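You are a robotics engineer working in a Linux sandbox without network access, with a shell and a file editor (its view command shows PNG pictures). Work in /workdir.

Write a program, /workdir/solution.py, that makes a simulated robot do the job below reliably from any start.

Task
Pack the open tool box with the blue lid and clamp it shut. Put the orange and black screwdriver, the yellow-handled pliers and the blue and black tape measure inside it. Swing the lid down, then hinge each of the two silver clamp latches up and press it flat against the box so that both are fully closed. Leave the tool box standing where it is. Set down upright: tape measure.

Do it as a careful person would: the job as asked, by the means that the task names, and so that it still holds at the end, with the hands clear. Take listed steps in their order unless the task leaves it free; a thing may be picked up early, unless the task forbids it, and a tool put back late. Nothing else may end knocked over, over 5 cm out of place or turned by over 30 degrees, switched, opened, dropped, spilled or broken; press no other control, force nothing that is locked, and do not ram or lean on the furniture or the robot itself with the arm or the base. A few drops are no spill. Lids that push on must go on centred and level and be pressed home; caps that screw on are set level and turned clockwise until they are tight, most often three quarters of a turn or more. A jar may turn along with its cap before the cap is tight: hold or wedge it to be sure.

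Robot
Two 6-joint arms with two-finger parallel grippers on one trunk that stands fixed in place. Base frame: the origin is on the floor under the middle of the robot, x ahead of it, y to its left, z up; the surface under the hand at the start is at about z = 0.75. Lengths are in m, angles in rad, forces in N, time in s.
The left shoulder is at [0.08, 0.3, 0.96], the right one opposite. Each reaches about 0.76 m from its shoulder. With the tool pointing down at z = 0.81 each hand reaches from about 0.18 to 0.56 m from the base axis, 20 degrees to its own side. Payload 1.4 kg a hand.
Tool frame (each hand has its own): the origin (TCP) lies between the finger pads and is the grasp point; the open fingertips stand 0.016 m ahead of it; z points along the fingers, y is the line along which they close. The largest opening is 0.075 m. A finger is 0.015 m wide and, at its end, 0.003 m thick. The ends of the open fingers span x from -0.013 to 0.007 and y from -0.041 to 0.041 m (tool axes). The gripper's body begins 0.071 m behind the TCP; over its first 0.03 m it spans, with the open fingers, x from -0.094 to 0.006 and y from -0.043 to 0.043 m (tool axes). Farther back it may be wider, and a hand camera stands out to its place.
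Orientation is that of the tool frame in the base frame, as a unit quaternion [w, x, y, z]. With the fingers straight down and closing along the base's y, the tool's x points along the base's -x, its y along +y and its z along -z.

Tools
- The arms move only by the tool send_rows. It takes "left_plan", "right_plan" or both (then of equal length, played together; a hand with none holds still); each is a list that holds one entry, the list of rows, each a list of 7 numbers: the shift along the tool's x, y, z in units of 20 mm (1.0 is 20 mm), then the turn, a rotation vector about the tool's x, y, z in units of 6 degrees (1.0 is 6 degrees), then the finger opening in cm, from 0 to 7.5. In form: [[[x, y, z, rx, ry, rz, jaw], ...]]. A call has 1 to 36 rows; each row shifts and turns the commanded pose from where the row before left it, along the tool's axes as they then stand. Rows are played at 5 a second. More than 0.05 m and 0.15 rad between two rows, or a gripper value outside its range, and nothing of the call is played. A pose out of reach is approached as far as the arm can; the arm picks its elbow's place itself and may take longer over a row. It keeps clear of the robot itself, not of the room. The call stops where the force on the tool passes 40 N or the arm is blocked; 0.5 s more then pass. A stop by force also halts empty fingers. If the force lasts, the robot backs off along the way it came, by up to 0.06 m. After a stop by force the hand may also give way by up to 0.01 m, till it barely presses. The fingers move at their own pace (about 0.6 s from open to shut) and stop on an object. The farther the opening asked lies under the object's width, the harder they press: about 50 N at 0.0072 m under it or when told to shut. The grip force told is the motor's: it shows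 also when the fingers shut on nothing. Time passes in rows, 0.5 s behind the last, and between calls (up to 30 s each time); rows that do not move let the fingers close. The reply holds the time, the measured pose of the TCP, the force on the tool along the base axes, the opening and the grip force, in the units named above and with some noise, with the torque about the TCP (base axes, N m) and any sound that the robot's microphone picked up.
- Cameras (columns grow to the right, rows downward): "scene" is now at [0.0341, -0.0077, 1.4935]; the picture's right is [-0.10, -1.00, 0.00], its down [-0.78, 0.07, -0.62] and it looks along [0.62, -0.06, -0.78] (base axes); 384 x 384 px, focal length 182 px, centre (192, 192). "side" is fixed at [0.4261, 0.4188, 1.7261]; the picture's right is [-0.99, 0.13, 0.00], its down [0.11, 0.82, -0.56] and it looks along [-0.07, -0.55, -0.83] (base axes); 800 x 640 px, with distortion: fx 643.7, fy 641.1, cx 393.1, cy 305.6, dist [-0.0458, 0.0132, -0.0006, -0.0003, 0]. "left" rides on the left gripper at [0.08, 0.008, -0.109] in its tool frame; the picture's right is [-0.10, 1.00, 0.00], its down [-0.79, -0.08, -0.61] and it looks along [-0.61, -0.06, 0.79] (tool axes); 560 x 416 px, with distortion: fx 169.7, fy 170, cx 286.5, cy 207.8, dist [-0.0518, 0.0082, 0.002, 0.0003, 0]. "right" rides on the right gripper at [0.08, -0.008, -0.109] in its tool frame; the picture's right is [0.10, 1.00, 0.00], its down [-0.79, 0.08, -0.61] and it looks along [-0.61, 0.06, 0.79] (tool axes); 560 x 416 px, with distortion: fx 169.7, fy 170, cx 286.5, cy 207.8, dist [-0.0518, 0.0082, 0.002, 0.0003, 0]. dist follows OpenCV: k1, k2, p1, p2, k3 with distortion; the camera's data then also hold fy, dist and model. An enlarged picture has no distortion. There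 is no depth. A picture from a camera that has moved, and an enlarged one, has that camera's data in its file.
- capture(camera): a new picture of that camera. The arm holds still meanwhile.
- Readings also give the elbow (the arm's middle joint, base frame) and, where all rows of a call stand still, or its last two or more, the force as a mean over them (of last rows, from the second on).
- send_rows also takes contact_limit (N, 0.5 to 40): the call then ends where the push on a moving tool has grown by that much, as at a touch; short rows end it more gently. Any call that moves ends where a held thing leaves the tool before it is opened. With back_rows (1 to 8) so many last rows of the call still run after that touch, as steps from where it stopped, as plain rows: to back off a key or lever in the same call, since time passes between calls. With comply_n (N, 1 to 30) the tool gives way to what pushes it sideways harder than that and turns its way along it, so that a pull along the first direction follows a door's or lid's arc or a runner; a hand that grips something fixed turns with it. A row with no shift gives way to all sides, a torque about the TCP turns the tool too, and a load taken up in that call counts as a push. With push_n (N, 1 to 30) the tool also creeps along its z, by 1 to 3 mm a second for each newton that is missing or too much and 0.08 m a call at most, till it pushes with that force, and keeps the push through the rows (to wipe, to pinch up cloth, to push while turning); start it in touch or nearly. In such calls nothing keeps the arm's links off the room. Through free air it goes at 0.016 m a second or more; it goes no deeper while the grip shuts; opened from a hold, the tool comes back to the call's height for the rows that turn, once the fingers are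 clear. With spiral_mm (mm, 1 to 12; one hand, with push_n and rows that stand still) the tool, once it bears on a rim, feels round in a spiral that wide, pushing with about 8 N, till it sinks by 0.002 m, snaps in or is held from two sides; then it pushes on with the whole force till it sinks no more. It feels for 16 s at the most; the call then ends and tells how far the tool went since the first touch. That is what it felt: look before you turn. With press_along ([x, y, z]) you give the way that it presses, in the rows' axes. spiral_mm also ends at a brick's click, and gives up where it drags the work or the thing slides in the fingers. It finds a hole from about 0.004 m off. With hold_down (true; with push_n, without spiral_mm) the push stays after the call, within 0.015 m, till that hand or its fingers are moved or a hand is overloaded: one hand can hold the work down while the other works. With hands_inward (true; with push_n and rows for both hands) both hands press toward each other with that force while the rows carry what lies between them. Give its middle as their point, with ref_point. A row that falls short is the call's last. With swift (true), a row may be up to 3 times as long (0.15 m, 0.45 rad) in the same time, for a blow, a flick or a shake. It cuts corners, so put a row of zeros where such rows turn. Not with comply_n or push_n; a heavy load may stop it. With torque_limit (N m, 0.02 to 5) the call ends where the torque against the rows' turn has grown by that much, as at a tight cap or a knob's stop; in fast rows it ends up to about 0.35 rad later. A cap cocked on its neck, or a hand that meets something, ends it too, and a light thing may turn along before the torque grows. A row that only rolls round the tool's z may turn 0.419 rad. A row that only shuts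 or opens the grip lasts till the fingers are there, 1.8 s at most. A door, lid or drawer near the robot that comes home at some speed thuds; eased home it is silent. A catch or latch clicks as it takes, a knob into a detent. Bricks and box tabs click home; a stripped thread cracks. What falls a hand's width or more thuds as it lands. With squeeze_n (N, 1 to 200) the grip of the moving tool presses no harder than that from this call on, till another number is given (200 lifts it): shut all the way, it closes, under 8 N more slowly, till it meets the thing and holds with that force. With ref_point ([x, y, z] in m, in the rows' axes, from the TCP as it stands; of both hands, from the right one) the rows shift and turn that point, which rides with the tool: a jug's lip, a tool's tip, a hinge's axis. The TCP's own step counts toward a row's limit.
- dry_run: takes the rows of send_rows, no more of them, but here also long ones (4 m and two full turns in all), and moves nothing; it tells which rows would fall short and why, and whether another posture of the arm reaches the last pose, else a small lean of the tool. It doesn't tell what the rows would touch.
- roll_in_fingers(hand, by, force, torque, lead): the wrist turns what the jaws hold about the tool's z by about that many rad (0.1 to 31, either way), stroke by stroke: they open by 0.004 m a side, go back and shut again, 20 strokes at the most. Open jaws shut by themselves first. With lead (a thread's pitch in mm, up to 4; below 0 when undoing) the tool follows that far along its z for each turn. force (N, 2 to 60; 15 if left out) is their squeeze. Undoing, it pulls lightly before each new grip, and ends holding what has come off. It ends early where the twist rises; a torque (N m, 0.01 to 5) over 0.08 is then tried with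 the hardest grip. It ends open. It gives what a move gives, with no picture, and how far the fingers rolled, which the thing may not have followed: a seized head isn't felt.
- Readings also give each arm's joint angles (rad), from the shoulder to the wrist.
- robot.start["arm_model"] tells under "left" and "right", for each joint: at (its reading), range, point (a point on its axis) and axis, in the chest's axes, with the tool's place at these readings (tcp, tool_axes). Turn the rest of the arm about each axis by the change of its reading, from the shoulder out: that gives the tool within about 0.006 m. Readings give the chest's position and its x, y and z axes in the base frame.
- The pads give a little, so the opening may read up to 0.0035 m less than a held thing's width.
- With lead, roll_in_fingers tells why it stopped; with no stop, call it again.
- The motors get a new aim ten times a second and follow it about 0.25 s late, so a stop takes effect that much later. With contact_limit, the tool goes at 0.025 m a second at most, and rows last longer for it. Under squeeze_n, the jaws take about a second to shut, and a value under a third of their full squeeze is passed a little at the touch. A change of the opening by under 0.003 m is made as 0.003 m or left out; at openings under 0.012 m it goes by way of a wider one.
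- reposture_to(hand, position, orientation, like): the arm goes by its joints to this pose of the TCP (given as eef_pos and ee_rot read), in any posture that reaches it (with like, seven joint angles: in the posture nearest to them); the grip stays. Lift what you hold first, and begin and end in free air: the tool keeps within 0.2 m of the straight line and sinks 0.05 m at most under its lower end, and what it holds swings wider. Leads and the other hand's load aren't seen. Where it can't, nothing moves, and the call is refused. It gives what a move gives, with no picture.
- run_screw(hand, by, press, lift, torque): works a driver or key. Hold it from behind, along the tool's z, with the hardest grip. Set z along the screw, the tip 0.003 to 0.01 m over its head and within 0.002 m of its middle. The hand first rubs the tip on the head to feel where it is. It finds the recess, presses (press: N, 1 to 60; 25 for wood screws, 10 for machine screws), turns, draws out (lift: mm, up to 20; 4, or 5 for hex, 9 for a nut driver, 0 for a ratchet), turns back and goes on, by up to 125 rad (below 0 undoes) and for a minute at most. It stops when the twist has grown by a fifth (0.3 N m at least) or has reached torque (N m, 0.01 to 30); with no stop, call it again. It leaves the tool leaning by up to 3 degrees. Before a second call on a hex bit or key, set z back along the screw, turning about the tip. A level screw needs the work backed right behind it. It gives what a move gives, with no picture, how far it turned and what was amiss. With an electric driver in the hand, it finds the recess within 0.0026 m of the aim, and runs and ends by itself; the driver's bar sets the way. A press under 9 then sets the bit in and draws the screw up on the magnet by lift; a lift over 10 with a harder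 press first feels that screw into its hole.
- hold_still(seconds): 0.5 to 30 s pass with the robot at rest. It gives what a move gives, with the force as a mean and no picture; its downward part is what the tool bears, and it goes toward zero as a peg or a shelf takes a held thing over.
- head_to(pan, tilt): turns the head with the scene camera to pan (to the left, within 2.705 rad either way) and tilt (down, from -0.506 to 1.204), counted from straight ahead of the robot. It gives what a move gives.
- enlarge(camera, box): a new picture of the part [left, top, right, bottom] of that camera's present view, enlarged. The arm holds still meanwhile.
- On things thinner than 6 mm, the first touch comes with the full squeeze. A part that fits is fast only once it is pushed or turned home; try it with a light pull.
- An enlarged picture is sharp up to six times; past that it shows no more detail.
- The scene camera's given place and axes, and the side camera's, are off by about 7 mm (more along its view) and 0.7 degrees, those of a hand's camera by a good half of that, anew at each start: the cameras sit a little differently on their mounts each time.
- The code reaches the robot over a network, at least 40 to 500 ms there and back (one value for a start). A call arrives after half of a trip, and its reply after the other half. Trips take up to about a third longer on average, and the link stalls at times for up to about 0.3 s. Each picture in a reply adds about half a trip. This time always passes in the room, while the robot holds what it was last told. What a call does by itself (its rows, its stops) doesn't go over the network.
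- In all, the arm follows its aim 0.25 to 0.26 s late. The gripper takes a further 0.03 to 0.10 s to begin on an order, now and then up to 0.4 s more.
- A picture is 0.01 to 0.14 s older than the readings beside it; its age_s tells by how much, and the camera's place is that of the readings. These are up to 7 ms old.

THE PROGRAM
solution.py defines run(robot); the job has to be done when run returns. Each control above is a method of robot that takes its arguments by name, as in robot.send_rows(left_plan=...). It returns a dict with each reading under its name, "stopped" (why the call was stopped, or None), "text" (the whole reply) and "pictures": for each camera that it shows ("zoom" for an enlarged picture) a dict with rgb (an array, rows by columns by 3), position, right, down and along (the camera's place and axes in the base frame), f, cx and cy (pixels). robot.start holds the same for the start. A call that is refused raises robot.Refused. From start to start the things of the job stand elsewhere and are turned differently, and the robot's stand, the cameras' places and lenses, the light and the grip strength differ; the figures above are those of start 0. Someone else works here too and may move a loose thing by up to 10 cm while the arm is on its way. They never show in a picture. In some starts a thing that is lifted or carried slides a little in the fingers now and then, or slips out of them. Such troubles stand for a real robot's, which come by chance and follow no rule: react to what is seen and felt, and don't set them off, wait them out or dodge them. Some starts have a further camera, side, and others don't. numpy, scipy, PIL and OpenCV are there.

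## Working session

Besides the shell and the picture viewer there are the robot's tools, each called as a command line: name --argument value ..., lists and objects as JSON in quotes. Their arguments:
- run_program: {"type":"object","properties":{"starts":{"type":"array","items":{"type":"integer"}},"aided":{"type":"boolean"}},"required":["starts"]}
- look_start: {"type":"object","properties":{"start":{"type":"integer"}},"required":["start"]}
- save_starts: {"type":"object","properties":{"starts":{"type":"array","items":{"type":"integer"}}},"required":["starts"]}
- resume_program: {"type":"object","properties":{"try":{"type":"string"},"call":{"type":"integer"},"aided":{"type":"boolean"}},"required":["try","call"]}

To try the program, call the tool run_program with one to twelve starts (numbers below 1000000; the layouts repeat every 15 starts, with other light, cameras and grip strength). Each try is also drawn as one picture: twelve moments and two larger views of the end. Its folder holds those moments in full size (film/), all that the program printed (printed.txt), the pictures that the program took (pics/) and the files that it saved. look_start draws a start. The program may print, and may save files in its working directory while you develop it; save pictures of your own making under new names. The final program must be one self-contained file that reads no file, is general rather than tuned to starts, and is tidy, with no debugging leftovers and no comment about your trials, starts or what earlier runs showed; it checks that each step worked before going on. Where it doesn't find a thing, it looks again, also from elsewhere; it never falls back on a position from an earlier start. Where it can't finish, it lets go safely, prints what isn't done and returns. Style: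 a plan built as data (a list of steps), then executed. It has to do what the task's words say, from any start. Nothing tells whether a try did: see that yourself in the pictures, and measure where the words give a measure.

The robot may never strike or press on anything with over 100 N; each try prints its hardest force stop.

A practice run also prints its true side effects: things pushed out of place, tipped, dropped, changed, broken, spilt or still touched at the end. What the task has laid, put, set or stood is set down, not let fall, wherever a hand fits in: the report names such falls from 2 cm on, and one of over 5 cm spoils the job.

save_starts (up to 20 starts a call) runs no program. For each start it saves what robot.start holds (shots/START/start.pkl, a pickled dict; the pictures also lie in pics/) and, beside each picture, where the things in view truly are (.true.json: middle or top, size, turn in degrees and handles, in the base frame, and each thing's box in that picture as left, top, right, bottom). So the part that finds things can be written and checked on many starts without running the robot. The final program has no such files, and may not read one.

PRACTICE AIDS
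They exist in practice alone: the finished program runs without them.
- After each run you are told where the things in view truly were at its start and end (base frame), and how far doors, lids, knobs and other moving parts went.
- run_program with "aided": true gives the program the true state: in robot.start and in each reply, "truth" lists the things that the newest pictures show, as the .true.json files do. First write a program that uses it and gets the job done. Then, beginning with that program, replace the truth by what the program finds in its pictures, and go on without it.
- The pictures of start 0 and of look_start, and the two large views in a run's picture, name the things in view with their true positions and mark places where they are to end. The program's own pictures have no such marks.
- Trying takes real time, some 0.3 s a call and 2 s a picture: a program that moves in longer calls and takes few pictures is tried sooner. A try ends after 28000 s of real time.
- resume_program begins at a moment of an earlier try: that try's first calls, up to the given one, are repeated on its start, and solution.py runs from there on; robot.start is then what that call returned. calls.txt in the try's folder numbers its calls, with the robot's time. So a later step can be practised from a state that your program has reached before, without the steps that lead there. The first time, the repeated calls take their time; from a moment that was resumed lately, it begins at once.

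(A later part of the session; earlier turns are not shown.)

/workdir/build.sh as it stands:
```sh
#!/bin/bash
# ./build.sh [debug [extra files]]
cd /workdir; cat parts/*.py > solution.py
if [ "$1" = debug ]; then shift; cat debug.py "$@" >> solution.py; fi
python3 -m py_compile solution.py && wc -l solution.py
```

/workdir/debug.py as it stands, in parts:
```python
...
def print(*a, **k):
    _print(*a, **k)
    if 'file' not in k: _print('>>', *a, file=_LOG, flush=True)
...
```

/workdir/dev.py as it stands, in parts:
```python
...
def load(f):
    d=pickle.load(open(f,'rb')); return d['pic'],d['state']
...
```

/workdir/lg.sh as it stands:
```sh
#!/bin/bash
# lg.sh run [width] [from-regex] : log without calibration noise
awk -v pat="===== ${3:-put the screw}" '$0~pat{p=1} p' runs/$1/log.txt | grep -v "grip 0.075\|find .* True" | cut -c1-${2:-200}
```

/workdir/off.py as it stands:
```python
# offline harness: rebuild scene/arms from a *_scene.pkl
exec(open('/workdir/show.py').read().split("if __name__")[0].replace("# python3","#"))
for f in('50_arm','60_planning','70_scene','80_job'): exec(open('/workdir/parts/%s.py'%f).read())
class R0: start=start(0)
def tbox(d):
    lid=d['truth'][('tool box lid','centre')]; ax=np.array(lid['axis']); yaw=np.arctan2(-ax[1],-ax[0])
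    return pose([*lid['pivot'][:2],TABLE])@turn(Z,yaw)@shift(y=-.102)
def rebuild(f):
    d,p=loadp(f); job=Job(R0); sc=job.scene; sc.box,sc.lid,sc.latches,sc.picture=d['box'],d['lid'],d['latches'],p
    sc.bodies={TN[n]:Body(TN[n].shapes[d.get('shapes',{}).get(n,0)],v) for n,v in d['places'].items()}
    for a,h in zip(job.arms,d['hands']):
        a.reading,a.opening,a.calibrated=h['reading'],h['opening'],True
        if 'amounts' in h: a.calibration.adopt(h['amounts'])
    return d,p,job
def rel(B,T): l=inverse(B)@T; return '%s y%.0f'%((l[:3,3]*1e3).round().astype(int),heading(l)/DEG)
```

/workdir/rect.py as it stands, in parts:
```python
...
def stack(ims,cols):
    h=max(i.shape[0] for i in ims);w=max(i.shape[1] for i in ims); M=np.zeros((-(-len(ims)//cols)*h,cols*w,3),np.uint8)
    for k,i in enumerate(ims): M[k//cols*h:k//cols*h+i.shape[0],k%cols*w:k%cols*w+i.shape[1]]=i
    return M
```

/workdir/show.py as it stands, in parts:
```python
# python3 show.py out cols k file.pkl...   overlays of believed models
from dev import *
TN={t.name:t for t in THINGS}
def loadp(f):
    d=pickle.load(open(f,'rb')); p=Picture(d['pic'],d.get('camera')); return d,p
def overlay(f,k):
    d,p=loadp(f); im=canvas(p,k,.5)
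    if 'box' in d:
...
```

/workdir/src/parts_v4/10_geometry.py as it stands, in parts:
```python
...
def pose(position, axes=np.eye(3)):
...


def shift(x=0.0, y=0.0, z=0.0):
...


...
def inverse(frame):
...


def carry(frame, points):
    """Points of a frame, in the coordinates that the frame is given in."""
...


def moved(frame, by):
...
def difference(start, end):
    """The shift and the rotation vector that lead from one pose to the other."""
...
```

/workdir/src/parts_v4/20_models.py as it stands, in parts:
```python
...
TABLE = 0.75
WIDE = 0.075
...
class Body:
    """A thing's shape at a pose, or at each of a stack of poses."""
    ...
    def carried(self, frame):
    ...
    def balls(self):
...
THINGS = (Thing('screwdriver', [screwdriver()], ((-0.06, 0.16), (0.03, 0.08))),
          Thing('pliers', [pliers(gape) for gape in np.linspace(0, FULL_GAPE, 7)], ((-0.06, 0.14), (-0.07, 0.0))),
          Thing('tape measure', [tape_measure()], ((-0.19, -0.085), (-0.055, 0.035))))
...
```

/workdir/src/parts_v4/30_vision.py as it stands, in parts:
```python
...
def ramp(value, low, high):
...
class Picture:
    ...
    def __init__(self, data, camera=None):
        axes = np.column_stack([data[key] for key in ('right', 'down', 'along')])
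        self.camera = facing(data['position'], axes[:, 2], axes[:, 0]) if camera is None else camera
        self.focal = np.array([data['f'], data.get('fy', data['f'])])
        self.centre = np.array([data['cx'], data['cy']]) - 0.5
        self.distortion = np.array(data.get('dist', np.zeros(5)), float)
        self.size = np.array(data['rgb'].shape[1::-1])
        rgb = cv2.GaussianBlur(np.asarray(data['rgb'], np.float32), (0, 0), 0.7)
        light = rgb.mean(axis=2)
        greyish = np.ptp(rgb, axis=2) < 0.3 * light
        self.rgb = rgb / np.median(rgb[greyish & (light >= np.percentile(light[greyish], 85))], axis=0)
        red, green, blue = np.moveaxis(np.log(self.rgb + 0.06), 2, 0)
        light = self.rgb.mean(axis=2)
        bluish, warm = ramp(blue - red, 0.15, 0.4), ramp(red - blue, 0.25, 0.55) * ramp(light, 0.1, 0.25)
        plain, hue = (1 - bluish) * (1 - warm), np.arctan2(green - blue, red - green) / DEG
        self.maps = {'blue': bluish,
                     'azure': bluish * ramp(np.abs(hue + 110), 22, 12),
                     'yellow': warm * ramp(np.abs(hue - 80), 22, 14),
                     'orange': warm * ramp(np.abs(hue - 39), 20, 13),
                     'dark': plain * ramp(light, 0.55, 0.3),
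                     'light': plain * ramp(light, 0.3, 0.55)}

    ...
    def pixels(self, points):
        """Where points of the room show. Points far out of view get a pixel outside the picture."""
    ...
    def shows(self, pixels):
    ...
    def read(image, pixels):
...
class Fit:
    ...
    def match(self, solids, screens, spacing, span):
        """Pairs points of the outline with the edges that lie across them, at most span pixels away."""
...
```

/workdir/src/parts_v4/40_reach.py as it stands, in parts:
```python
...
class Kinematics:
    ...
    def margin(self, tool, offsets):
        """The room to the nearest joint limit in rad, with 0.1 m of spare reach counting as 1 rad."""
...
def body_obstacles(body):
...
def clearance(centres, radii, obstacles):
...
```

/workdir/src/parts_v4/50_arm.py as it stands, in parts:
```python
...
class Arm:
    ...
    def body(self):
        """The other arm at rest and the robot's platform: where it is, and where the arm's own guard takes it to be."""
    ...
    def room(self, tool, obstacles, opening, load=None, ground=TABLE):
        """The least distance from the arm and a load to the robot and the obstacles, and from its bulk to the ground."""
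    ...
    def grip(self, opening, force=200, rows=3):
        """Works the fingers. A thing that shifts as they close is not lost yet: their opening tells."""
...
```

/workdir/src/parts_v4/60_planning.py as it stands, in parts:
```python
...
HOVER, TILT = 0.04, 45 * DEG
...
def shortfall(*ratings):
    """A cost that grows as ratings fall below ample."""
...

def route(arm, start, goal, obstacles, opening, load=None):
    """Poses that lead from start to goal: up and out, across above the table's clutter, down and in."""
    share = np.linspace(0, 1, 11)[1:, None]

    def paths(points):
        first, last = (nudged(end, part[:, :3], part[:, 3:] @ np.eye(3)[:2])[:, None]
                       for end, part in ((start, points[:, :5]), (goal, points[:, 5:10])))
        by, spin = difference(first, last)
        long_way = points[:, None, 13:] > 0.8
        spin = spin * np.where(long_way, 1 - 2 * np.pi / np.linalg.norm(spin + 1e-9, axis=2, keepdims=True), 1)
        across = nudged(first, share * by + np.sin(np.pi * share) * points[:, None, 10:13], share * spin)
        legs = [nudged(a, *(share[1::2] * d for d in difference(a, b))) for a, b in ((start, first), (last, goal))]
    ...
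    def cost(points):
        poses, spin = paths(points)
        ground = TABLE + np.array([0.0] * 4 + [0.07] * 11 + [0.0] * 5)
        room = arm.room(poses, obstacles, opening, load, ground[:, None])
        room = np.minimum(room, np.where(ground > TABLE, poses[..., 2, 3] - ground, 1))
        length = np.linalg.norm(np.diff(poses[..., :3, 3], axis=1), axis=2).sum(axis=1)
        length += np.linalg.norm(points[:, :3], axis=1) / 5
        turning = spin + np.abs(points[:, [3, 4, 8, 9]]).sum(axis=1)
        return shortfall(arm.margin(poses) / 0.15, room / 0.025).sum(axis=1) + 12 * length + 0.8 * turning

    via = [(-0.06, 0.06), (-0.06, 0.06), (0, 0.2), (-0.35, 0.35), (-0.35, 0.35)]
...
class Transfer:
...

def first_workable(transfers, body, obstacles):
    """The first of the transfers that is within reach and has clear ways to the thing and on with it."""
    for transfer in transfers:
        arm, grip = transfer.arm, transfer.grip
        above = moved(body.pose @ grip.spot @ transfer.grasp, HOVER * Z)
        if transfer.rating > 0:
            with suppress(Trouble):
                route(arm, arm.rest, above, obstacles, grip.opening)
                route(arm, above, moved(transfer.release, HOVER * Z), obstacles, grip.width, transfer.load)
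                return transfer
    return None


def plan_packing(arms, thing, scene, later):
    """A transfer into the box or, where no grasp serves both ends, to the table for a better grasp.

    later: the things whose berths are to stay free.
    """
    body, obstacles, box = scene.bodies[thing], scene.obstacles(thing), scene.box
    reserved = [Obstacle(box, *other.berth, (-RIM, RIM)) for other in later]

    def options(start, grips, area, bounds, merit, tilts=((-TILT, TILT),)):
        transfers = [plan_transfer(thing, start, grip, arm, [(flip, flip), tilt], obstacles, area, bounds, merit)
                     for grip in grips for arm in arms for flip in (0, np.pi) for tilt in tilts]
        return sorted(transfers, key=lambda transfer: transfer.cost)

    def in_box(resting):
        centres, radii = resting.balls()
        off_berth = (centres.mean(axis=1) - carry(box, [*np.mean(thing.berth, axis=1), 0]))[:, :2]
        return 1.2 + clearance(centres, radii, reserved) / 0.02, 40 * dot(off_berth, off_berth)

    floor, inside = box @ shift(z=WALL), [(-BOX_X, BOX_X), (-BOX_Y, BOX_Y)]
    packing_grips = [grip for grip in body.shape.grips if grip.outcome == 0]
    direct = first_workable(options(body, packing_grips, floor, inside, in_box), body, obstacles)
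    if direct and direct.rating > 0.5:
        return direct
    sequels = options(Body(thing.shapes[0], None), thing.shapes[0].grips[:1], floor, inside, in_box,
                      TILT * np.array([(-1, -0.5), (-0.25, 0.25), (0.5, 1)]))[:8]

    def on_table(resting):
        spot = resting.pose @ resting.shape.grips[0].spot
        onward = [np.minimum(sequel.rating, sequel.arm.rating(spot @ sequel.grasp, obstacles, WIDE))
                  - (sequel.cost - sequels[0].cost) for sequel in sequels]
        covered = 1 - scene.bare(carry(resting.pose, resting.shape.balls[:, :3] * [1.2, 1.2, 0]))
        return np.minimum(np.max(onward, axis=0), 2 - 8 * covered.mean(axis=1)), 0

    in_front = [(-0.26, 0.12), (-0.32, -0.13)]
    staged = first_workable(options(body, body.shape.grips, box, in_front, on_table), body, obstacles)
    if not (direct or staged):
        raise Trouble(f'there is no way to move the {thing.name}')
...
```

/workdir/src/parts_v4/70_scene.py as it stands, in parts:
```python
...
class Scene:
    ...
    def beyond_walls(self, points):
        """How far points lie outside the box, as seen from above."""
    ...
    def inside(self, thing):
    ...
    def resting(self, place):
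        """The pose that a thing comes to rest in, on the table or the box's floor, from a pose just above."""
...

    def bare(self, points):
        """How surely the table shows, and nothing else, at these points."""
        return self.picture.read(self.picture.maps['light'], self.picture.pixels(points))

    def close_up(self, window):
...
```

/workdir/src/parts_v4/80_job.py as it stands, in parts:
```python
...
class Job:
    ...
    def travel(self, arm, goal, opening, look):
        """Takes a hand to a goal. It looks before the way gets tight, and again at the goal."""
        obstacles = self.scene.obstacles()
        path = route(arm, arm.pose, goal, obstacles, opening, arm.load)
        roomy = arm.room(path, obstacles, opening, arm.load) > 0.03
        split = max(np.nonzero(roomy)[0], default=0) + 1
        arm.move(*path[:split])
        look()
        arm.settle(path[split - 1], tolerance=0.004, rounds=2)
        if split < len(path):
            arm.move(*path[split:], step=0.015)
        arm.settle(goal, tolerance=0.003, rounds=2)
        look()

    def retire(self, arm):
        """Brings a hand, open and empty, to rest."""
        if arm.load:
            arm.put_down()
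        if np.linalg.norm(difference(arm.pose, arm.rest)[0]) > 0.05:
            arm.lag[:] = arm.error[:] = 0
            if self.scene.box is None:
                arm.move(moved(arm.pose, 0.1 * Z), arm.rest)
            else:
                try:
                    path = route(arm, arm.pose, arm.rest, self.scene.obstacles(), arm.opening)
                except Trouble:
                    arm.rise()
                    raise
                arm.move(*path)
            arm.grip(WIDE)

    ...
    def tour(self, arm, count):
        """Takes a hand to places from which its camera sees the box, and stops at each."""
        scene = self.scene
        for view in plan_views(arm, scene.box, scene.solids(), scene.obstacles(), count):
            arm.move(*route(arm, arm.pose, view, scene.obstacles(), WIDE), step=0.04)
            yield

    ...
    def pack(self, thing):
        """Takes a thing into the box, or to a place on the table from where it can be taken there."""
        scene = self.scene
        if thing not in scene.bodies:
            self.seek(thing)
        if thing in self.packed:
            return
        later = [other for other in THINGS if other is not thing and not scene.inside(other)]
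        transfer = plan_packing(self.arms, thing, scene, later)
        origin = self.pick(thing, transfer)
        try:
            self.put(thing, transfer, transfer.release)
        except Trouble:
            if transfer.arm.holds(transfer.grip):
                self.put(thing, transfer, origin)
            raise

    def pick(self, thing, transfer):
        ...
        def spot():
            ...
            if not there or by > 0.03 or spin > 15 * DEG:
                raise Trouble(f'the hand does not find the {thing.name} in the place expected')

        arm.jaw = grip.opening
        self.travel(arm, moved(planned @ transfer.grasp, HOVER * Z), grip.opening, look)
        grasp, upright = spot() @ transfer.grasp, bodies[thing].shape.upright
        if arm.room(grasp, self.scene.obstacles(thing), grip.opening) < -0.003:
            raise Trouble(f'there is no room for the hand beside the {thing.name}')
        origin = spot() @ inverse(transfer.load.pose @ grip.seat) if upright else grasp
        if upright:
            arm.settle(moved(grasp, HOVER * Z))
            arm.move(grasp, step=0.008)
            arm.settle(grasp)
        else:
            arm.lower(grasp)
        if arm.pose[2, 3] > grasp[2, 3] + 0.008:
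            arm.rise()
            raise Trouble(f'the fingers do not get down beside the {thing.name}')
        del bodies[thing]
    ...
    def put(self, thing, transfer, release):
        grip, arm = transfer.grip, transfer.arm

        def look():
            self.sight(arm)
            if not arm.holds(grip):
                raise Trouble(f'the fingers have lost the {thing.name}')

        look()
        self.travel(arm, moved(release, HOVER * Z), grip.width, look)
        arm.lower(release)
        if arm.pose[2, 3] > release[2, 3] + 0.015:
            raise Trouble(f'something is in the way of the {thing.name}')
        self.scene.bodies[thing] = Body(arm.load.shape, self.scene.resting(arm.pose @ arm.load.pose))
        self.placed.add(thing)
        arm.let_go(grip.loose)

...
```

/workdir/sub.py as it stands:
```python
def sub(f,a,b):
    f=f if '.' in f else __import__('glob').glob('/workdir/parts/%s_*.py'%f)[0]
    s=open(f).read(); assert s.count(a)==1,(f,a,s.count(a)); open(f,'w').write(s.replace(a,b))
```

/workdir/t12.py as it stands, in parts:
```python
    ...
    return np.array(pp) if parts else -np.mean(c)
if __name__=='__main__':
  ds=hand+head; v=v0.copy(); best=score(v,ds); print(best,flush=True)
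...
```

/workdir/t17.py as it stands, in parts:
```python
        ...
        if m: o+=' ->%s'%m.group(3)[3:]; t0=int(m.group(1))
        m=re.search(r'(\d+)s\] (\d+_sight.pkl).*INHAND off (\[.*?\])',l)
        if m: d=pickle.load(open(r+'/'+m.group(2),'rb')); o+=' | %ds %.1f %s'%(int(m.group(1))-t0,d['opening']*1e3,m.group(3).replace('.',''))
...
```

View /workdir/start0/pics/000_side.png

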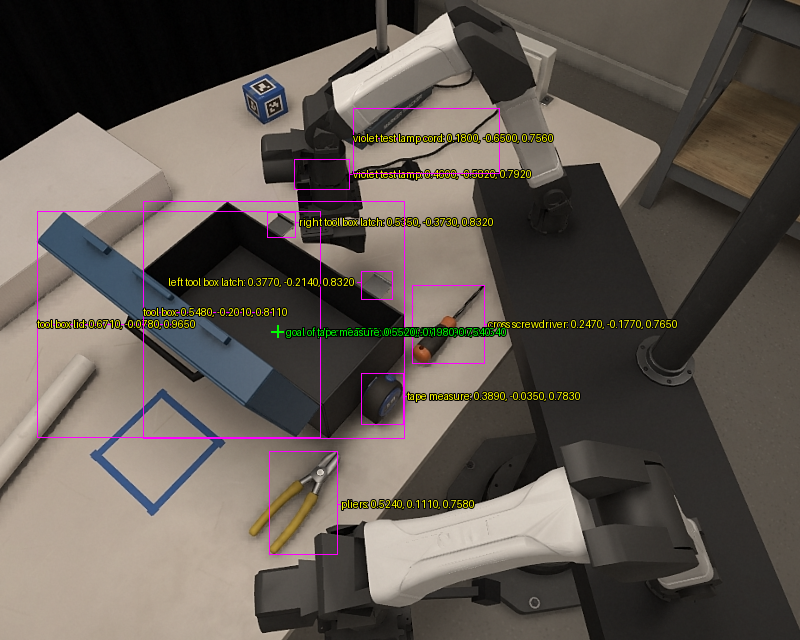

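```bash
cd /workdir; ./lg.sh 026_start13 230 | sed -n '8,34p'; ./lg.sh 026_start13 230 "put the tape" | head -32
```

```text
[57 196s] 024_scene.pkl box [ 0.593 -0.085] -45.4 lid 105 latches 90.0 90.0 
      TRUE box [ 0.587 -0.092] -45 | 105.0 | 90.0 | 90.0 | cros [-295 -271   15] y-89 t0 | plie [-238  200    8] y-90 t1 | tape [-231    0   33] y-90 t1
[57 196s] ===== put the screwdriver in the box
[57 196s] PLAN screwdriver grip 0 right rating 1.36 z [ 0.35 -0.07 -0.93] y [ 0.03 -1.    0.09] rest [-17  38   5] y0
[59 208s] 025_sight.pkl right sup 0.59 n 32 err [0.4 0.5 0.7] [-0.  -0.2  0.1] 
[59 208s]   follow True sup 0.95 n 73 0 [-301 -222    0] y-88
[62 211s] 026_sight.pkl right sup 0.65 n 26 err [0.4 2.  0.4] [-0.  -0.1  0. ] 
[62 211s]   follow True sup 0.88 n 78 0 [-302 -221    0] y-89
[72 225s]   lowered mm [ 0.4 -0.3  4.4] deg [0.  0.  0.1] aim-read [ -0.  -2. -11.] F [-2.3 -0.6  3.9] fz [2, 0, 0, 0, 0, 2, 3, 4, 6, 4]
[73 229s]   grip 0 12 -> 0.0326
[74 231s]   grip 0 200 -> 0.0322
[76 233s] 027_sight.pkl right sup 0.61 n 23 err [ 0.1  1.9 -1. ] [-0.  -0.1  0.1] INHAND off [-5.  2. -3.] tilt 1 vs 0 yaw -135 vs -132
[78 241s] 028_sight.pkl right sup 0.65 n 78 err [ 0.3 -0.5 -1.5] [-0.1 -0.1 -0.1] INHAND off [ -3.  -0. -10.] tilt 31 vs 24 yaw -42 vs -45
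[81 244s] 029_sight.pkl right sup 0.57 n 74 err [-0.9 -1.6  0.2] [-0.1 -0.1  0.1] INHAND off [ -3.   1. -12.] tilt 30 vs 23 yaw -42 vs -44
[90 256s]   lowered mm [ 2.8  0.6 17.7] deg [-0.1 -1.  -0.1] aim-read [-10.  -1. -15.] F [0.1 0.3 1.9] fz [2, 0, -1, -2, -1, 0, 2, 3, 2]
[91 256s] 030_sight.pkl right sup 0.55 n 75 err [-1.  -0.3  0.5] [-0.2 -0.3  0.2] INHAND off [ -3.   1. -14.] tilt 31 vs 25 yaw -42 vs -45
[93 264s] 031_sight.pkl right sup 0.77 n 48 err [-1.5 -1.7  1.5] [-0.  -0.3 -0. ] INHAND off [ -6.   4. -11.] tilt 23 vs 20 yaw -133 vs -133
[99 272s] 032_sight.pkl right sup 0.65 n 23 err [ 0.8  1.7 -0.6] [-0.  -0.1  0.1] INHAND off [-6.  5. -7.] tilt 6 vs 1 yaw -132 vs -132
[107 282s]   lowered mm [-1.1  0.   6.4] deg [-0.3  0.3 -0.3] aim-read [  0.  -2. -10.] F [0.5 0.  3.7] fz [-3, 0, 2, 0, 2, 4, 6, 4]
[108 284s]   grip 0.048 200 -> 0.0482
>> While trying to put the screwdriver in the box: something is in the way of the screwdriver.
[112 295s] 033_scene.pkl box [ 0.593 -0.085] -45.4 lid 105 latches 90.0 90.0 
      TRUE box [ 0.587 -0.092] -45 | 105.0 | 90.0 | 90.0 | cros [-293 -271   15] y-88 t0 | plie [-238  200    8] y-90 t1 | tape [-231    0   33] y-90 t1
[112 295s] ===== put the screwdriver in the box
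[112 295s] PLAN screwdriver grip 0 right rating 1.30 z [ 0.41 -0.1  -0.91] y [-0.07 -0.99  0.08] rest [-16  29   5] y1
[114 311s] 034_sight.pkl right sup 0.55 n 29 err [0.6 0.5 0.8] [-0.  -0.2  0.1] 
[114 311s]   follow True sup 0.92 n 73 0 [-301 -222    0] y-88
[221 570s] ===== put the tape measure in the box
[221 570s] PLAN tape measure grip 0 left rating 1.11 z [-0.3   0.33 -0.9 ] y [-0.   -0.94 -0.34] rest [-133  -12    4] y-179
[223 584s] 052_sight.pkl left sup 0.71 n 94 err [-0.2 -0.4  0.8] [-0.1 -0.1  0. ] 
[223 584s]   follow True sup 0.67 n 125 0 [-231    0    0] y-90
[226 588s] 053_sight.pkl left sup 0.76 n 79 err [ 1.6 -0.1  0.6] [-0.  -0.1 -0. ] 
[226 588s]   follow True sup 0.67 n 136 0 [-231    2    0] y-91
[233 602s]   grip 0 12 -> 0.0410
[234 604s]   grip 0 200 -> 0.0316
[236 606s] 054_sight.pkl left sup 0.61 n 51 err [-0.1 -0.2 -0.1] [ 0.1 -0.  -0.1] INHAND off [  1.   1. -10.] tilt 17 vs 16 yaw -136 vs -136
[238 614s] 055_sight.pkl left sup 0.85 n 101 err [-0.8  2.  -1.9] [ 0.  -0.1  0. ] INHAND off [  7.   0. -14.] tilt 5 vs 6 yaw 136 vs 136
[243 620s] 056_sight.pkl left sup 0.91 n 98 err [-0.7  2.8 -2.6] [-0.  -0.2  0. ] INHAND off [  7.   0. -14.] tilt 10 vs 0 yaw 136 vs 136
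[248 627s]   lowered mm [ 1.8 -1.7 17. ] deg [-0.6 -1.1 -0.3] aim-read [ 3. -2. -6.] F [-9.1  8.2 -0.9] fz [-1, 3, 2, 1, -1]
[249 627s] 057_sight.pkl left sup 0.97 n 103 err [-0.3  2.4 -1.8] [-0.1 -0.3  0.1] INHAND off [  7.  -0. -13.] tilt 9 vs 1 yaw 136 vs 135
[251 635s] 058_sight.pkl left sup 0.85 n 108 err [-0.7 -1.9  0.1] [ 0.1 -0.2 -0.3] INHAND off [  8.   0. -15.] tilt 5 vs 6 yaw -137 vs -137
[256 642s] 059_sight.pkl left sup 0.69 n 61 err [ 0.2 -0.9 -0.2] [-0.1  0.   0. ] INHAND off [  8.   1. -15.] tilt 10 vs 0 yaw -136 vs -136
[266 655s]   lowered mm [ 1.  -1.  17.8] deg [-0.3 -0.5 -0.2] aim-read [ 10.  -9. -17.] F [-5.2  4.4  8.4] fz [2, 1, 3, 4, 5, 5, 5, 8, 10, 8]
>> While trying to put the tape measure in the box: something is in the way of the tape measure.
[267 657s]   grip 0 200 -> 0.0316
[271 662s]   lowered mm [ 0.3  0.  12.5] deg [ 0.4 -0.1  0.2] aim-read [ 11. -11.  -7.] F [-1.   2.5  5.6] fz [0, 4, 8, 6]
[272 664s]   grip 0.049600000000000005 200 -> 0.0492
[276 673s] 060_scene.pkl box [ 0.606 -0.097] -44.3 lid 105 latches 90.0 90.0 
      TRUE box [ 0.599 -0.104] -44 | 105.0 | 90.0 | 90.0 | cros [36 31 19] y2 t22 | plie [81 -1 12] y179 t1 | tape [-248    0   33] y-93 t1
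[276 673s] ===== put the tape measure in the box
[276 673s] PLAN tape measure grip 0 left rating 1.33 z [-0.38  0.21 -0.9 ] y [-0.   -0.97 -0.23] rest [-126  -19    4] y179
[278 685s] 061_sight.pkl left sup 0.78 n 79 err [-0.  -0.4  0.7] [-0.1 -0.1  0. ] 
[278 685s]   follow True sup 0.65 n 145 0 [-247    0    0] y-94
[282 690s] 062_sight.pkl left sup 0.84 n 74 err [ 1.4 -0.1  0.9] [-0.  -0.1 -0. ] 
[282 690s]   follow True sup 0.81 n 129 0 [-246    1    0] y-94
[288 703s]   grip 0 12 -> 0.0322
[289 705s]   grip 0 200 -> 0.0318
[291 707s] 063_sight.pkl left sup 0.91 n 54 err [ 1.4 -1.9 -3.6] [ 0.1  0.  -0.3] INHAND off [ 0. -1.  4.] tilt 9 vs 10 yaw -137 vs -138
[293 716s] 064_sight.pkl left sup 0.90 n 97 err [-0.4  2.5 -2. ] [ 0.  -0.1  0. ] INHAND off [-1. -1. -4.] tilt 1 vs 2 yaw 137 vs 136
```

```bash
cd /workdir; grep -h INHAND runs/02[4-6]_start*/log.txt | sed 's/.*INHAND off//' | awk '{print}' | python3 -c "
import sys,re
import numpy as np
for l in sys.stdin:
    m=re.match(r' \[(.*)\] tilt (\S+) vs (\S+) yaw (\S+) vs (\S+)',l)
    if not m: continue
    o=np.array(m[1].split(),float); t=float(m[2])-float(m[3]); y=(float(m[4])-float(m[5])+180)%360-180
    if np.abs(o).max()>9 or abs(t)>9: print(o,m[2],m[3],y)
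" | head -50; grep -h INHAND runs/02[4-6]_start*/log.txt | wc -l
```

```text
[ 4. -3. -7.] 65 1 -6.0
[  5. -17.   7.] 92 28 -5.0
[  5. -18.   3.] 87 23 -6.0
[-18.  -4.  -3.] 14 13 0.0
[-16.  -3.  -3.] 15 13 0.0
[-11.  -6.  -2.] 1 2 -5.0
[  3. -22.  -5.] 10 11 -3.0
[  6. -22.  -8.] 10 11 -3.0
[-5. 13.  3.] 7 5 -1.0
[-5. 12.  2.] 2 0 0.0
[-10.  -3.  -1.] 2 2 -6.0
[ -5. -20.  -1.] 4 3 12.0
[  2. -20.  -2.] 7 6 12.0
[ -2. -21.  -5.] 2 0 12.0
[ -8. -11.  -5.] 0 1 7.0
[ -7. -10.  -1.] 12 12 7.0
[ -7. -11.   0.] 12 12 7.0
[  7. -14.  -2.] 4 4 12.0
[-10. -15.  -2.] 6 4 11.0
[ -6. -15.  -4.] 2 0 12.0
[-16.  -5.  -7.] 1 1 4.0
[-11.   0.   1.] 7 7 4.0
[-12.   1.  -1.] 8 9 4.0
[11. -1. -3.] 20 20 0.0
[11. -3.  0.] 1 2 0.0
[11. -3.  0.] 0 1 1.0
[ -3. -18.   1.] 5 3 12.0
[ 13. -20.  -2.] 2 1 11.0
[ 13. -20.  -3.] 2 1 11.0
[  0. -13.  -1.] 4 3 0.0
[ -4. -10.  -1.] 7 9 0.0
[ -5. -12.  -2.] 3 1 1.0
[  2.  -6. -10.] 4 0 1.0
[  2.  -6. -10.] 5 2 1.0
[ -1. -19.  -2.] 2 1 -9.0
[-14. -15.   3.] 19 18 -8.0
[-13. -16.   2.] 17 17 -8.0
[  5. -26.  -1.] 4 3 12.0
[ -3. -10.  -8.] 2 1 12.0
[14. -5. -6.] 28 28 4.0
[14. -6. -5.] 19 19 4.0
[  5. -10.   4.] 2 1 0.0
[  4. -10.   4.] 2 0 1.0
[ -9. -15.  -3.] 1 2 -10.0
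[ 5. 10. -7.] 9 9 -11.0
[ -6. -19.  -0.] 4 4 0.0
[ -5. -19.   0.] 3 1 -1.0
[-10.  -2.  -1.] 2 2 -5.0
[-10.  -8.   0.] 4 5 5.0
[  3. -19.  -2.] 17 17 -1.0
203
```

```bash
cd /workdir; for d in runs/01[0-9]_start* runs/02[0-9]_start*; do [ -f $d/log.txt ] || continue; a=$(grep -c "PLAN tape" $d/log.txt); b=$(grep "lost what it held\|have lost" $d/log.txt | sed 's/>> While trying to //; s/ in the box.*//; s/put the //' | tr '\n' ','); echo "$d tapeplans=$a $b"; done | column -c 200
```

```text
bash: column: command not found
```

```bash
cd /workdir; for d in runs/0[0-9][0-9]_start*; do [ -f $d/log.txt ] || continue; a=$(grep -c "PLAN tape" $d/log.txt); b=$(grep "lost what it held\|have lost\|left the tool" $d/log.txt | grep ">>" | sed 's/>> While trying to //; s/ in the box.*//; s/put the //' | cut -c1-20| tr '\n' ','); echo -n "${d#runs/} $a $b; "; done
```

```text
017_start0 0 ; 017_start1 0 ; 017_start7 0 ; 018_start1 1 ; 019_start0 0 ; 019_start2 0 ; 019_start3 1 ; 019_start5 0 ; 019_start6 0 ; 019_start7 0 ; 020_start0 1 ; 020_start12 0 ; 020_start5 1 ; 020_start6 1 ; 020_start7 0 ; 022_start10 1 ; 022_start12 1 ; 022_start6 0 ; 022_start7 1 ; 022_start8 1 ; 022_start9 1 ; 024_start0 1 pliers,pliers,; 024_start1 1 ; 024_start2 1 ; 024_start3 1 ; 024_start4 1 ; 024_start6 1 ; 025_start11 1 pliers,; 025_start13 2 pliers,tape measure,; 025_start14 2 tape measure,; 025_start21 2 ; 025_start5 1 ; 026_start11 1 screwdriver,; 026_start13 2 ; 026_start15 0 pliers,; 026_start18 1 pliers,; 026_start20 1 ; 026_start36 1 pliers,; 
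```

```bash
cd /workdir; for r in 025_start13 025_start14; do ./lg.sh $r 200 "put the tape" | head -24 | grep -v follow; done; ./lg.sh 026_start15 200 "put the pliers" | head -16
```

```text
[150 407s] ===== put the tape measure in the box
[150 407s] PLAN tape measure grip 0 left rating 1.06 z [-0.31  0.33 -0.89] y [-0.   -0.94 -0.34] rest [-133   -1    4] y-178
[152 417s] 040_sight.pkl left sup 0.77 n 95 err [0.3 0.3 0.7] [-0.1 -0.1  0.1] 
[155 422s] 041_sight.pkl left sup 0.78 n 81 err [1.4 0.3 1.1] [-0.1 -0.1 -0. ] 
[162 435s] TEXT stopped in row 6 (left hand): the held thing left the tool; the commanded pose is now the measured one
>> While trying to put the tape measure in the box: the left arm stopped: stopped in row 6 (left hand): the held thing left the tool; the commanded pose is now the measured one.
[163 437s]   grip 0 200 -> 0.0318
[168 443s]   lowered mm [ 4.8 -3.1  0.2] deg [-0.9 -1.2  0.2] aim-read [ -4.   3. -18.] F [-2.2  2.  11.4] fz [4, 5, 11, 16, 11]
[169 445s]   grip 0.0498 200 -> 0.0498
[173 455s] 042_scene.pkl box [ 0.594 -0.085] -45.4 lid 105 latches 90.0 90.0 
      TRUE box [ 0.587 -0.092] -45 | 105.0 | 90.0 | 90.0 | cros [55 65 19] y175 t22 | plie [ 13 -17  12] y-177 t1 | tape [-222    2   33] y-96 t1
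[173 455s] ===== put the tape measure in the box
[173 455s] PLAN tape measure grip 0 left rating 0.48 z [-0.4   0.31 -0.86] y [-0.   -0.94 -0.34] rest [-119   17    4] y-179
[175 471s] 043_sight.pkl left sup 0.64 n 90 err [ 0.1 -1.4  0.4] [ 0.1 -0.2 -0.2] 
[178 476s] 044_sight.pkl left sup 0.72 n 78 err [ 0.1 -1.4  0.1] [ 0.2 -0.2 -0.2] 
[187 493s]   grip 0 12 -> 0.0386
[188 494s]   grip 0 200 -> 0.0316
[190 497s] 045_sight.pkl left sup 0.59 n 73 err [-1.7 -0.6  0.4] [0.1 0.1 0.2] INHAND off [  3. -19.  -2.] tilt 17 vs 17 yaw -162 vs -161
[192 503s] 046_sight.pkl left sup 0.11 n 101 err [0. 0. 0.] [0. 0. 0.] INHAND off [19. -0. -8.] tilt 4 vs 2 yaw 136 vs 137
[197 509s] 047_sight.pkl left sup 0.05 n 93 err [0. 0. 0.] [0. 0. 0.] INHAND off [20. -1. -9.] tilt 2 vs 0 yaw 136 vs 137
[155 379s] ===== put the tape measure in the box
[155 379s] PLAN tape measure grip 0 left rating 0.87 z [-0.39  0.31 -0.86] y [-0.   -0.94 -0.34] rest [-121  -23    4] y-179
[157 390s] 040_sight.pkl left sup 0.82 n 94 err [-0.6  0.7  0.7] [-0.2 -0.1  0. ] 
[160 394s] 041_sight.pkl left sup 0.80 n 75 err [-1.   0.8  0.1] [ 0.  -0.1  0.1] 
[167 407s]   grip 0 12 -> 0.0406
[168 408s]   grip 0 200 -> 0.0316
[170 410s] 042_sight.pkl left sup 0.83 n 52 err [-1.7 -0.7 -1.5] [ 0.1 -0.1 -0.1] INHAND off [  2.   0. -10.] tilt 16 vs 16 yaw -138 vs -137
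[171 413s] TEXT stopped in row 5 (left hand): the held thing left the tool; the commanded pose is now the measured one
>> While trying to put the tape measure in the box: the left arm stopped: stopped in row 5 (left hand): the held thing left the tool; the commanded pose is now the measured one.
[172 415s]   grip 0 200 -> 0.0000
[176 424s] 043_scene.pkl box [ 0.638 -0.06 ] -44.5 lid 105 latches 90.0 90.0 
      TRUE box [ 0.622 -0.057] -45 | 105.0 | 90.0 | 90.0 | cros [20 55 19] y-171 t22 | plie [21  8 12] y173 t1 | tape [-271   -5   33] y-95 t1
[176 424s] ===== put the tape measure in the box
[176 424s] PLAN tape measure grip 0 left rating 1.18 z [-0.38  0.06 -0.92] y [-0.   -1.   -0.06] rest [-127  -22    4] y-179
[178 433s] 044_sight.pkl left sup 0.87 n 89 err [-0.5 -0.4  0.6] [-0.1 -0.1  0. ] 
[181 436s] 045_sight.pkl left sup 0.94 n 69 err [ 0.2 -0.6  0.2] [ 0.   0.1 -0. ] 
[188 450s]   grip 0 12 -> 0.0320
[189 451s]   grip 0 200 -> 0.0316
[191 453s] 046_sight.pkl left sup 0.93 n 45 err [ 0.  -2.2 -2.2] [-0.   0.1 -0. ] INHAND off [-3. -0.  2.] tilt 1 vs 1 yaw -134 vs -134
[193 460s] 047_sight.pkl left sup 0.90 n 94 err [ 1.2  1.8 -0.7] [0.1 0.  0. ] INHAND off [-4. -1. -1.] tilt 2 vs 2 yaw 136 vs 136
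[83 233s] ===== put the pliers in the box
[83 233s] PLAN pliers grip 2 left rating 1.32 z [-0.2   0.22 -0.95] y [-0.05 -0.98 -0.21] rest [-254 -149    0] y142
[85 263s] 028_sight.pkl left sup 0.85 n 26 err [-0.1 -0.8  0.2] [ 0.2 -0.1  0. ] 
[85 263s]   follow True sup 0.94 n 99 0 [-235  194    0] y-91
[88 268s] 029_sight.pkl left sup 0.70 n 20 err [-2.  -1.7  0. ] [ 0.1  0.  -0.2] 
[88 268s]   follow True sup 0.80 n 86 0 [-235  186    0] y-91
[99 283s]   lowered mm [ 1.9  0.1 -1.4] deg [-0.2 -0.5  0.2] aim-read [ -4.   2. -13.] F [-3.5  0.5  3.4] fz [1, 2, 2, 0, 0, 2, 2, 1, 5, 6, 3]
[100 286s]   grip 0 12 -> 0.0152
[101 287s]   grip 0 200 -> 0.0144
[103 289s] 030_sight.pkl left sup 0.84 n 25 err [ 1.  -3.7  0.5] [0. 0. 0.] INHAND off [-8.  5.  1.] tilt 4 vs 3 yaw -135 vs -126
[104 295s] TEXT heard: thud, thud / stopped in row 14 (left hand): the held thing left the tool; the commanded pose is now the measured one
>> While trying to put the pliers in the box: the left hand lost what it held.
[105 297s]   grip 0 200 -> 0.0000
[109 307s] 031_scene.pkl box [ 0.55  -0.204] -45.4 lid 105 latches 90.0 90.0 
      TRUE box [ 0.552 -0.198] -45 | 105.0 | 90.0 | 90.0 | cros [65 51 19] y167 t0 | plie [-486   43 -742] y-37 t179 | tape [-231    0   33] y-90 t1
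[109 307s]   find pliers False None False
```

```bash
cd /workdir; cat > t21.py <<'EOF'
from off import *
import glob
ims=[]
for r in ['026_start11','026_start13','026_start15','026_start18','026_start20','026_start36','025_start14','025_start5']:
    f=sorted(glob.glob('runs/%s/*_scene.pkl'%r))[2]
    d,p=loadp(f); B=d['box']
    u,v=np.meshgrid(np.arange(-.5,.3,.004),np.arange(.45,-.5,-.004))
    px=p.pixels(carry(B,np.stack([u,v,0*u],-1).reshape(-1,3))).reshape(*u.shape,2)
    rgb=p.read(p.rgb,px); l=p.read(p.maps['light'],px)
    a=(np.clip(rgb[...,::-1],0,1)*255).astype(np.uint8); b=np.repeat((l*255).astype(np.uint8)[...,None],3,2)
    ims.append(np.hstack([a,b]))
cv2.imwrite('v.png',stack(ims,4))
EOF
python3 t21.py
```

```text
(no output)
```

View /workdir/v.png

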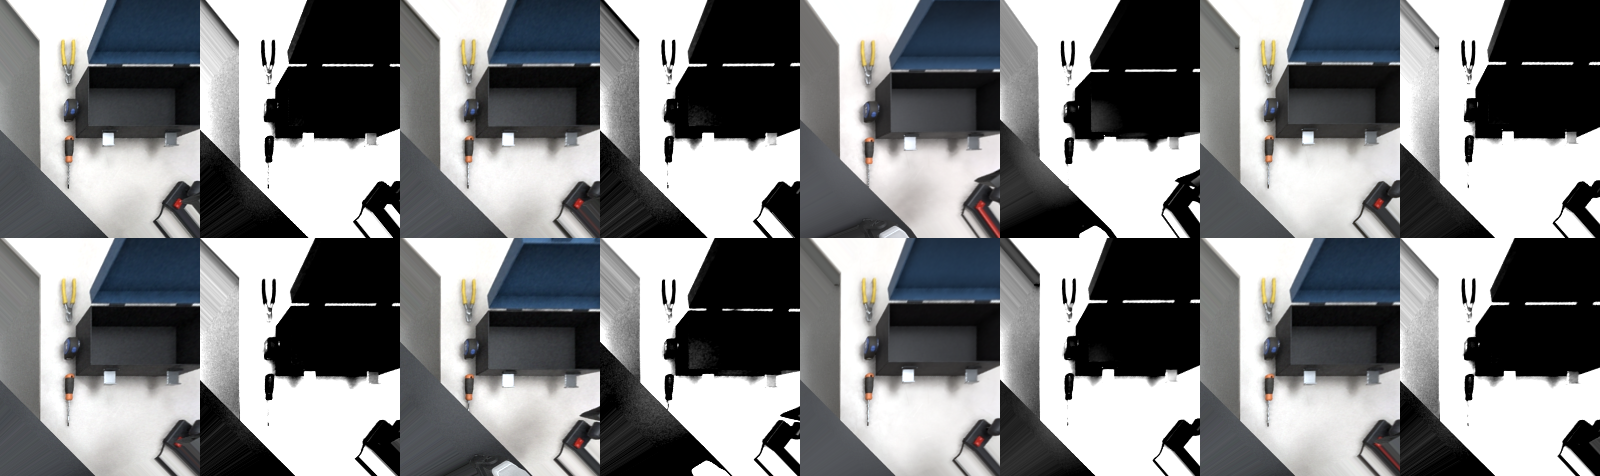

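```bash
cd /workdir; cat > e1.py <<'EOF'
from sub import sub
sub('30', """                     'light': plain * ramp(light, 0.3, 0.55)}""",
"""                     'light': plain * ramp(light, 0.3, 0.55),
                     'pale': plain * ramp(light, 0.55, 0.7)}""")
sub('70', '''    def bare(self, points):
        """How surely the table shows, and nothing else, at these points."""
        return self.picture.read(self.picture.maps['light'], self.picture.pixels(points))
''', '''    def bare_table(self, but):
        """A function that tells how far around given points nothing shows but the table, or one thing on it."""
        cell, picture = 0.005, self.picture
        grid = self.box[:3, 3] + np.moveaxis(np.mgrid[-0.5:0.5:cell, -0.5:0.5:cell, 0:1], 0, -1)[:, :, 0]
        pixels = picture.pixels(grid)
        bare = (picture.read(picture.maps['pale'], pixels) > 0.5) & picture.shows(pixels)
        bare |= clearance(grid[:, :, None], 0, body_obstacles(self.bodies[but])) < 0.02
        distances = cell * cv2.distanceTransform(bare.astype(np.uint8), cv2.DIST_L2, 5)
        return lambda points: picture.read(distances, (points - grid[0, 0])[..., 1::-1] / cell)
''')
sub('60', '''def route(arm, start, goal, obstacles, opening, load=None):
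    """Poses that lead from start to goal: up and out, across above the table's clutter, down and in."""
    share = np.linspace(0, 1, 11)[1:, None]
''', '''def route(arm, start, goal, scene, opening, load=None, but=None):
    """Poses that lead from start to goal: up and out, across above the table's clutter, down and in.

    A load stays low and close to the box, so that it could not fall far or off the table.
    """
    obstacles, share = scene.obstacles(but), np.linspace(0, 1, 11)[1:, None]
    headroom = min(0.07, np.linalg.norm(difference(start, goal)[0]) / 4) if load else 0.07
    ground = TABLE + headroom * np.array([0] * 4 + [1] * 11 + [0] * 5)
''')
sub('60', '''        ground = TABLE + np.array([0.0] * 4 + [0.07] * 11 + [0.0] * 5)
''', '')
sub('60', '''        return shortfall(arm.margin(poses) / 0.15, room / 0.025).sum(axis=1) + 12 * length + 0.8 * turning
''', '''        costs = shortfall(arm.margin(poses) / 0.15, room / 0.025)
        if load:
            middle = load.carried(poses).balls()[0].mean(axis=-2)
            astray = scene.beyond_walls(middle)
            costs += 40 * (astray + 0.4 * (middle[..., 2] - TABLE)) ** 2 * ramp(astray, -0.03, 0.01)
        return costs.sum(axis=1) + 12 * length + 0.8 * turning
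''')
sub('60', '''def first_workable(transfers, body, obstacles):''', '''def first_workable(transfers, thing, scene):''')
sub('60', '''        above = moved(body.pose @ grip.spot @ transfer.grasp, HOVER * Z)''', '''        above = moved(scene.bodies[thing].pose @ grip.spot @ transfer.grasp, HOVER * Z)''')
sub('60', '''                route(arm, arm.rest, above, obstacles, grip.opening)
                route(arm, above, moved(transfer.release, HOVER * Z), obstacles, grip.width, transfer.load)
''', '''                route(arm, arm.rest, above, scene, grip.opening)
                route(arm, above, moved(transfer.release, HOVER * Z), scene, grip.width, transfer.load, thing)
''')
sub('60', '''def plan_packing(arms, thing, scene, later):''', '''def plan_packing(arms, thing, scene, later, untouched):''')
sub('60', '''    later: the things whose berths are to stay free.
''', '''    later: the things whose berths are to stay free. An untouched thing may be set down again close by.
''')
sub('60', '''floor, inside, in_box), body, obstacles)''', '''floor, inside, in_box), thing, scene)''')
sub('60', '''        covered = 1 - scene.bare(carry(resting.pose, resting.shape.balls[:, :3] * [1.2, 1.2, 0]))
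        return np.minimum(np.max(onward, axis=0), 2 - 8 * covered.mean(axis=1)), 0

    in_front = [(-0.26, 0.12), (-0.32, -0.13)]
    staged = first_workable(options(body, body.shape.grips, box, in_front, on_table), body, obstacles)
''', '''        centres, radii = resting.balls()
        way = np.linalg.norm(difference(body.pose, resting.pose)[0], axis=1)
        return np.minimum(np.max(onward, axis=0), (bare(centres) - radii).min(axis=1) / 0.02), 2.5 * way

    bare = scene.bare_table(thing)
    in_front = [(-0.26, 0.12), (-0.32, -0.13)]
    close_by = carry(inverse(box), body.pose[:3, 3])[0, :2, None] + [-0.08, 0.08]
    transfers = [transfer for bounds in [in_front] + untouched * [close_by]
                 for transfer in options(body, body.shape.grips, box, bounds, on_table)]
    staged = first_workable(sorted(transfers, key=lambda transfer: transfer.cost), thing, scene)
''')
sub('80', '''        obstacles = self.scene.obstacles()
        path = route(arm, arm.pose, goal, obstacles, opening, arm.load)
        roomy = arm.room(path, obstacles, opening, arm.load) > 0.03
''', '''        path = route(arm, arm.pose, goal, self.scene, opening, arm.load)
        roomy = arm.room(path, self.scene.obstacles(), opening, arm.load) > 0.03
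''')
sub('80', "arm.rest, self.scene.obstacles(), arm.opening)", "arm.rest, self.scene, arm.opening)")
sub('80', "view, scene.obstacles(), WIDE), step=0.04)", "view, scene, WIDE), step=0.04)")
sub('80', "plan_packing(self.arms, thing, scene, later)", "plan_packing(self.arms, thing, scene, later, thing not in self.placed)")
sub('80', '''        origin = spot() @ inverse(transfer.load.pose @ grip.seat) if upright else grasp
        if upright:
''', '''        origin = grasp
        if upright:
            # To set it down again the hand has to be level, and the hand's body has to stay where it has room.
            level, back = spot() @ inverse(transfer.load.pose @ grip.seat), shift(z=-0.09)
            origin = moved(level, difference(level @ back, grasp @ back)[0] * [1, 1, 0])
''')
sub('80', '''        if arm.pose[2, 3] > release[2, 3] + 0.015:''', '''        if arm.pose[2, 3] > release[2, 3] + 0.028:''')
EOF
python3 e1.py; ./build.sh debug
cat > t.py <<'EOF'
# python3 t.py scene.pkl[:thing] ...   offline planner test from saved scenes
from off import *
import glob
def trial(f,things=THINGS,tag=''):
    d,p,job=rebuild(f); sc,arms=job.scene,job.arms; B=sc.box
    for th in things:
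      if sc.inside(th): continue
      for n in range(3):
        b=sc.bodies[th]; t0=time.time()
        try: T=plan_packing(arms,th,sc,THINGS[THINGS.index(th)+1:],n==0)
        except Trouble as e: print(tag,e); break
        a=T.arm; G=b.pose@T.grip.spot@T.grasp; obs=sc.obstacles(th)
        o='%s %s g%d %s r %.2f c %.2f z %s y %s rest %s %.0fs'%(tag,th.name[:4],b.shape.grips.index(T.grip),a.side[0],T.rating,T.cost,T.grasp[:3,2].round(2),T.grasp[:3,1].round(2),rel(B,T.release@T.load.pose),time.time()-t0)
        try:
            path=route(a,moved(G,.04*Z),moved(T.release,.04*Z),sc,T.grip.width,T.load,th); m=carry(inverse(B),T.load.carried(path).balls()[0].mean(1)); k=m[:,0].argmin()
            o+=' | m%.2f r%.0f far %s hmax %.0f'%(a.margin(path).min(),1e3*a.room(path,obs,T.grip.width,T.load).min(),(m[k]*1e3).round(),m[:,2].max()*1e3)
        except Trouble as e: o+=' | FAIL'
        print(o,flush=True); sc.bodies[th]=Body(T.load.shape,sc.resting(T.release@T.load.pose))
        if sc.inside(th): break
if __name__=='__main__':
  for arg in sys.argv[1:]:
    fs=sorted(glob.glob('runs/%s/*_scene.pkl'%arg)); f=[x for x in fs if int(x.split('/')[-1][:3])>=19][0]
    trial(f,tag=arg[4:])
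EOF
export OMP_NUM_THREADS=1 OPENBLAS_NUM_THREADS=1; (python3 t.py 026_start15 026_start18 026_start36 > a.txt 2>&1 &  python3 t.py 026_start11 026_start20 025_start14 > b.txt 2>&1; wait); cat a.txt b.txt
```

```text
1699 solution.py
start15 scre g0 r r 1.17 c 0.42 z [-0.58 -0.3  -0.76] y [ 0.37 -0.93  0.08] rest [108  41   4] y-178 2s | m0.39 r20 far [-222. -133.  168.] hmax 188
start15 plie g0 l r 0.94 c 0.72 z [-0.04  0.08 -1.  ] y [-0.11 -0.99 -0.07] rest [-280  145    0] y-97 30s | m0.28 r13 far [-280.  151.   48.] hmax 53
start15 plie g0 r r 0.89 c 0.66 z [-0.45 -0.03 -0.89] y [ 0.   -1.    0.03] rest [ 12 -29   5] y176 2s | m0.40 r22 far [-297.   88.   92.] hmax 185
start15 tape g0 r r 1.39 c 0.10 z [-0.09  0.34 -0.94] y [-0.   -0.94 -0.34] rest [-134  -16    4] y-179 3s | m0.33 r21 far [-263.   -4.  158.] hmax 209
start18 scre g0 r r 1.24 c 0.54 z [-0.17  0.18 -0.97] y [ 0.49 -0.84 -0.24] rest [-44  54   5] y-14 2s | m0.30 r22 far [-221. -131.  160.] hmax 178
start18 plie g2 l r 0.40 c 2.03 z [-0.19  0.3  -0.93] y [ 0.08 -0.94 -0.32] rest [-245  259    0] y-12 25s | m0.24 r3 far [-320.  261.   56.] hmax 66
start18 plie g0 l r 0.61 c 1.44 z [ 0.71  0.04 -0.71] y [0.02 1.   0.07] rest [  3 -34   8] y11 2s | FAIL
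start18 tape g0 l r 0.96 c 0.56 z [-0.37  0.32 -0.87] y [-0.   -0.94 -0.34] rest [-129   12    4] y-177 3s | m0.24 r19 far [-268.    5.  155.] hmax 211
start36 scre g0 r r 0.48 c 1.42 z [-0.54 -0.48 -0.69] y [ 0.48 -0.85  0.22] rest [96 43  4] y176 15s | m0.32 r9 far [-206. -182.   86.] hmax 210
start36 plie g0 l r 0.89 c 0.74 z [ 0.    0.07 -1.  ] y [-0.12 -0.99 -0.07] rest [-267  178    2] y-102 27s | m0.78 r25 far [-268.  144.   52.] hmax 86
start36 plie g0 r r 1.12 c 0.37 z [-0.55  0.01 -0.84] y [-0.02 -1.   -0.  ] rest [  3 -20   4] y179 2s | m0.32 r17 far [-289.  124.   94.] hmax 198
start36 tape g0 r r 1.13 c 0.20 z [-0.04  0.34 -0.94] y [-0.   -0.94 -0.34] rest [-139  -24    4] y-150 3s | m0.22 r19 far [-262.   17.  170.] hmax 197
start11 scre g0 r r 1.34 c 0.24 z [-0.58 -0.07 -0.81] y [ 0.11 -0.99  0.  ] rest [102  38   5] y172 2s | m0.33 r22 far [-248. -148.  171.] hmax 176
start11 plie g1 l r 0.62 c 1.23 z [-0.15  0.16 -0.98] y [-0.01 -0.99 -0.16] rest [-280  149    3] y-99 26s | m0.53 r22 far [-281.  151.   51.] hmax 57
start11 plie g0 r r 1.04 c 0.58 z [-0.71  0.03 -0.71] y [-0.05 -1.    0.  ] rest [ 15 -22   4] y178 2s | m0.23 r16 far [-280.  132.   64.] hmax 220
start11 tape g0 r r 1.11 c 0.24 z [-0.24  0.33 -0.91] y [-0.   -0.94 -0.34] rest [-120  -28    4] y-91 3s | m0.28 r21 far [-270.  -10.  127.] hmax 231
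start20 scre g0 r r 1.23 c 0.47 z [-0.51 -0.26 -0.82] y [ 0.18 -0.96  0.19] rest [57 44  5] y174 2s | m0.29 r25 far [-242. -145.  147.] hmax 183
start20 plie g1 l r 0.86 c 2.07 z [-0.23  0.26 -0.94] y [-0.   -0.96 -0.27] rest [-124 -301    6] y-138 23s | m0.34 r20 far [-304.   67.  131.] hmax 155
start20 plie g0 r r 0.80 c 0.74 z [ 0.45 -0.01 -0.89] y [ 0.01 -1.    0.02] rest [  8 -15   9] y-15 2s | m0.18 r16 far [-117. -292.   55.] hmax 190
start20 tape g0 r r 1.01 c 0.61 z [-0.33  0.32 -0.89] y [-0.   -0.94 -0.34] rest [-123  -36    4] y-89 3s | m0.27 r20 far [-261.  -14.  157.] hmax 213
start14 scre g0 r r 1.14 c 0.48 z [-0.7  -0.09 -0.71] y [-0.02 -0.99  0.15] rest [67 44  5] y-168 2s | m0.27 r16 far [-254. -144.  163.] hmax 195
start14 plie g1 l r 0.16 c 2.05 z [-0.2   0.16 -0.97] y [ 0.   -0.99 -0.16] rest [-251  209    3] y-121 25s | m0.38 r23 far [-277.  167.   47.] hmax 66
start14 plie g0 l r 0.47 c 1.57 z [-0.7   0.08 -0.71] y [-0.05 -1.   -0.07] rest [  5 -46   8] y-171 16s | FAIL
start14 tape g1 l r 1.29 c 0.57 z [-0.41  0.34 -0.85] y [-0.   -0.93 -0.37] rest [-130  -21    4] y179 2s | m0.22 r17 far [-271.  -46.  140.] hmax 207
```

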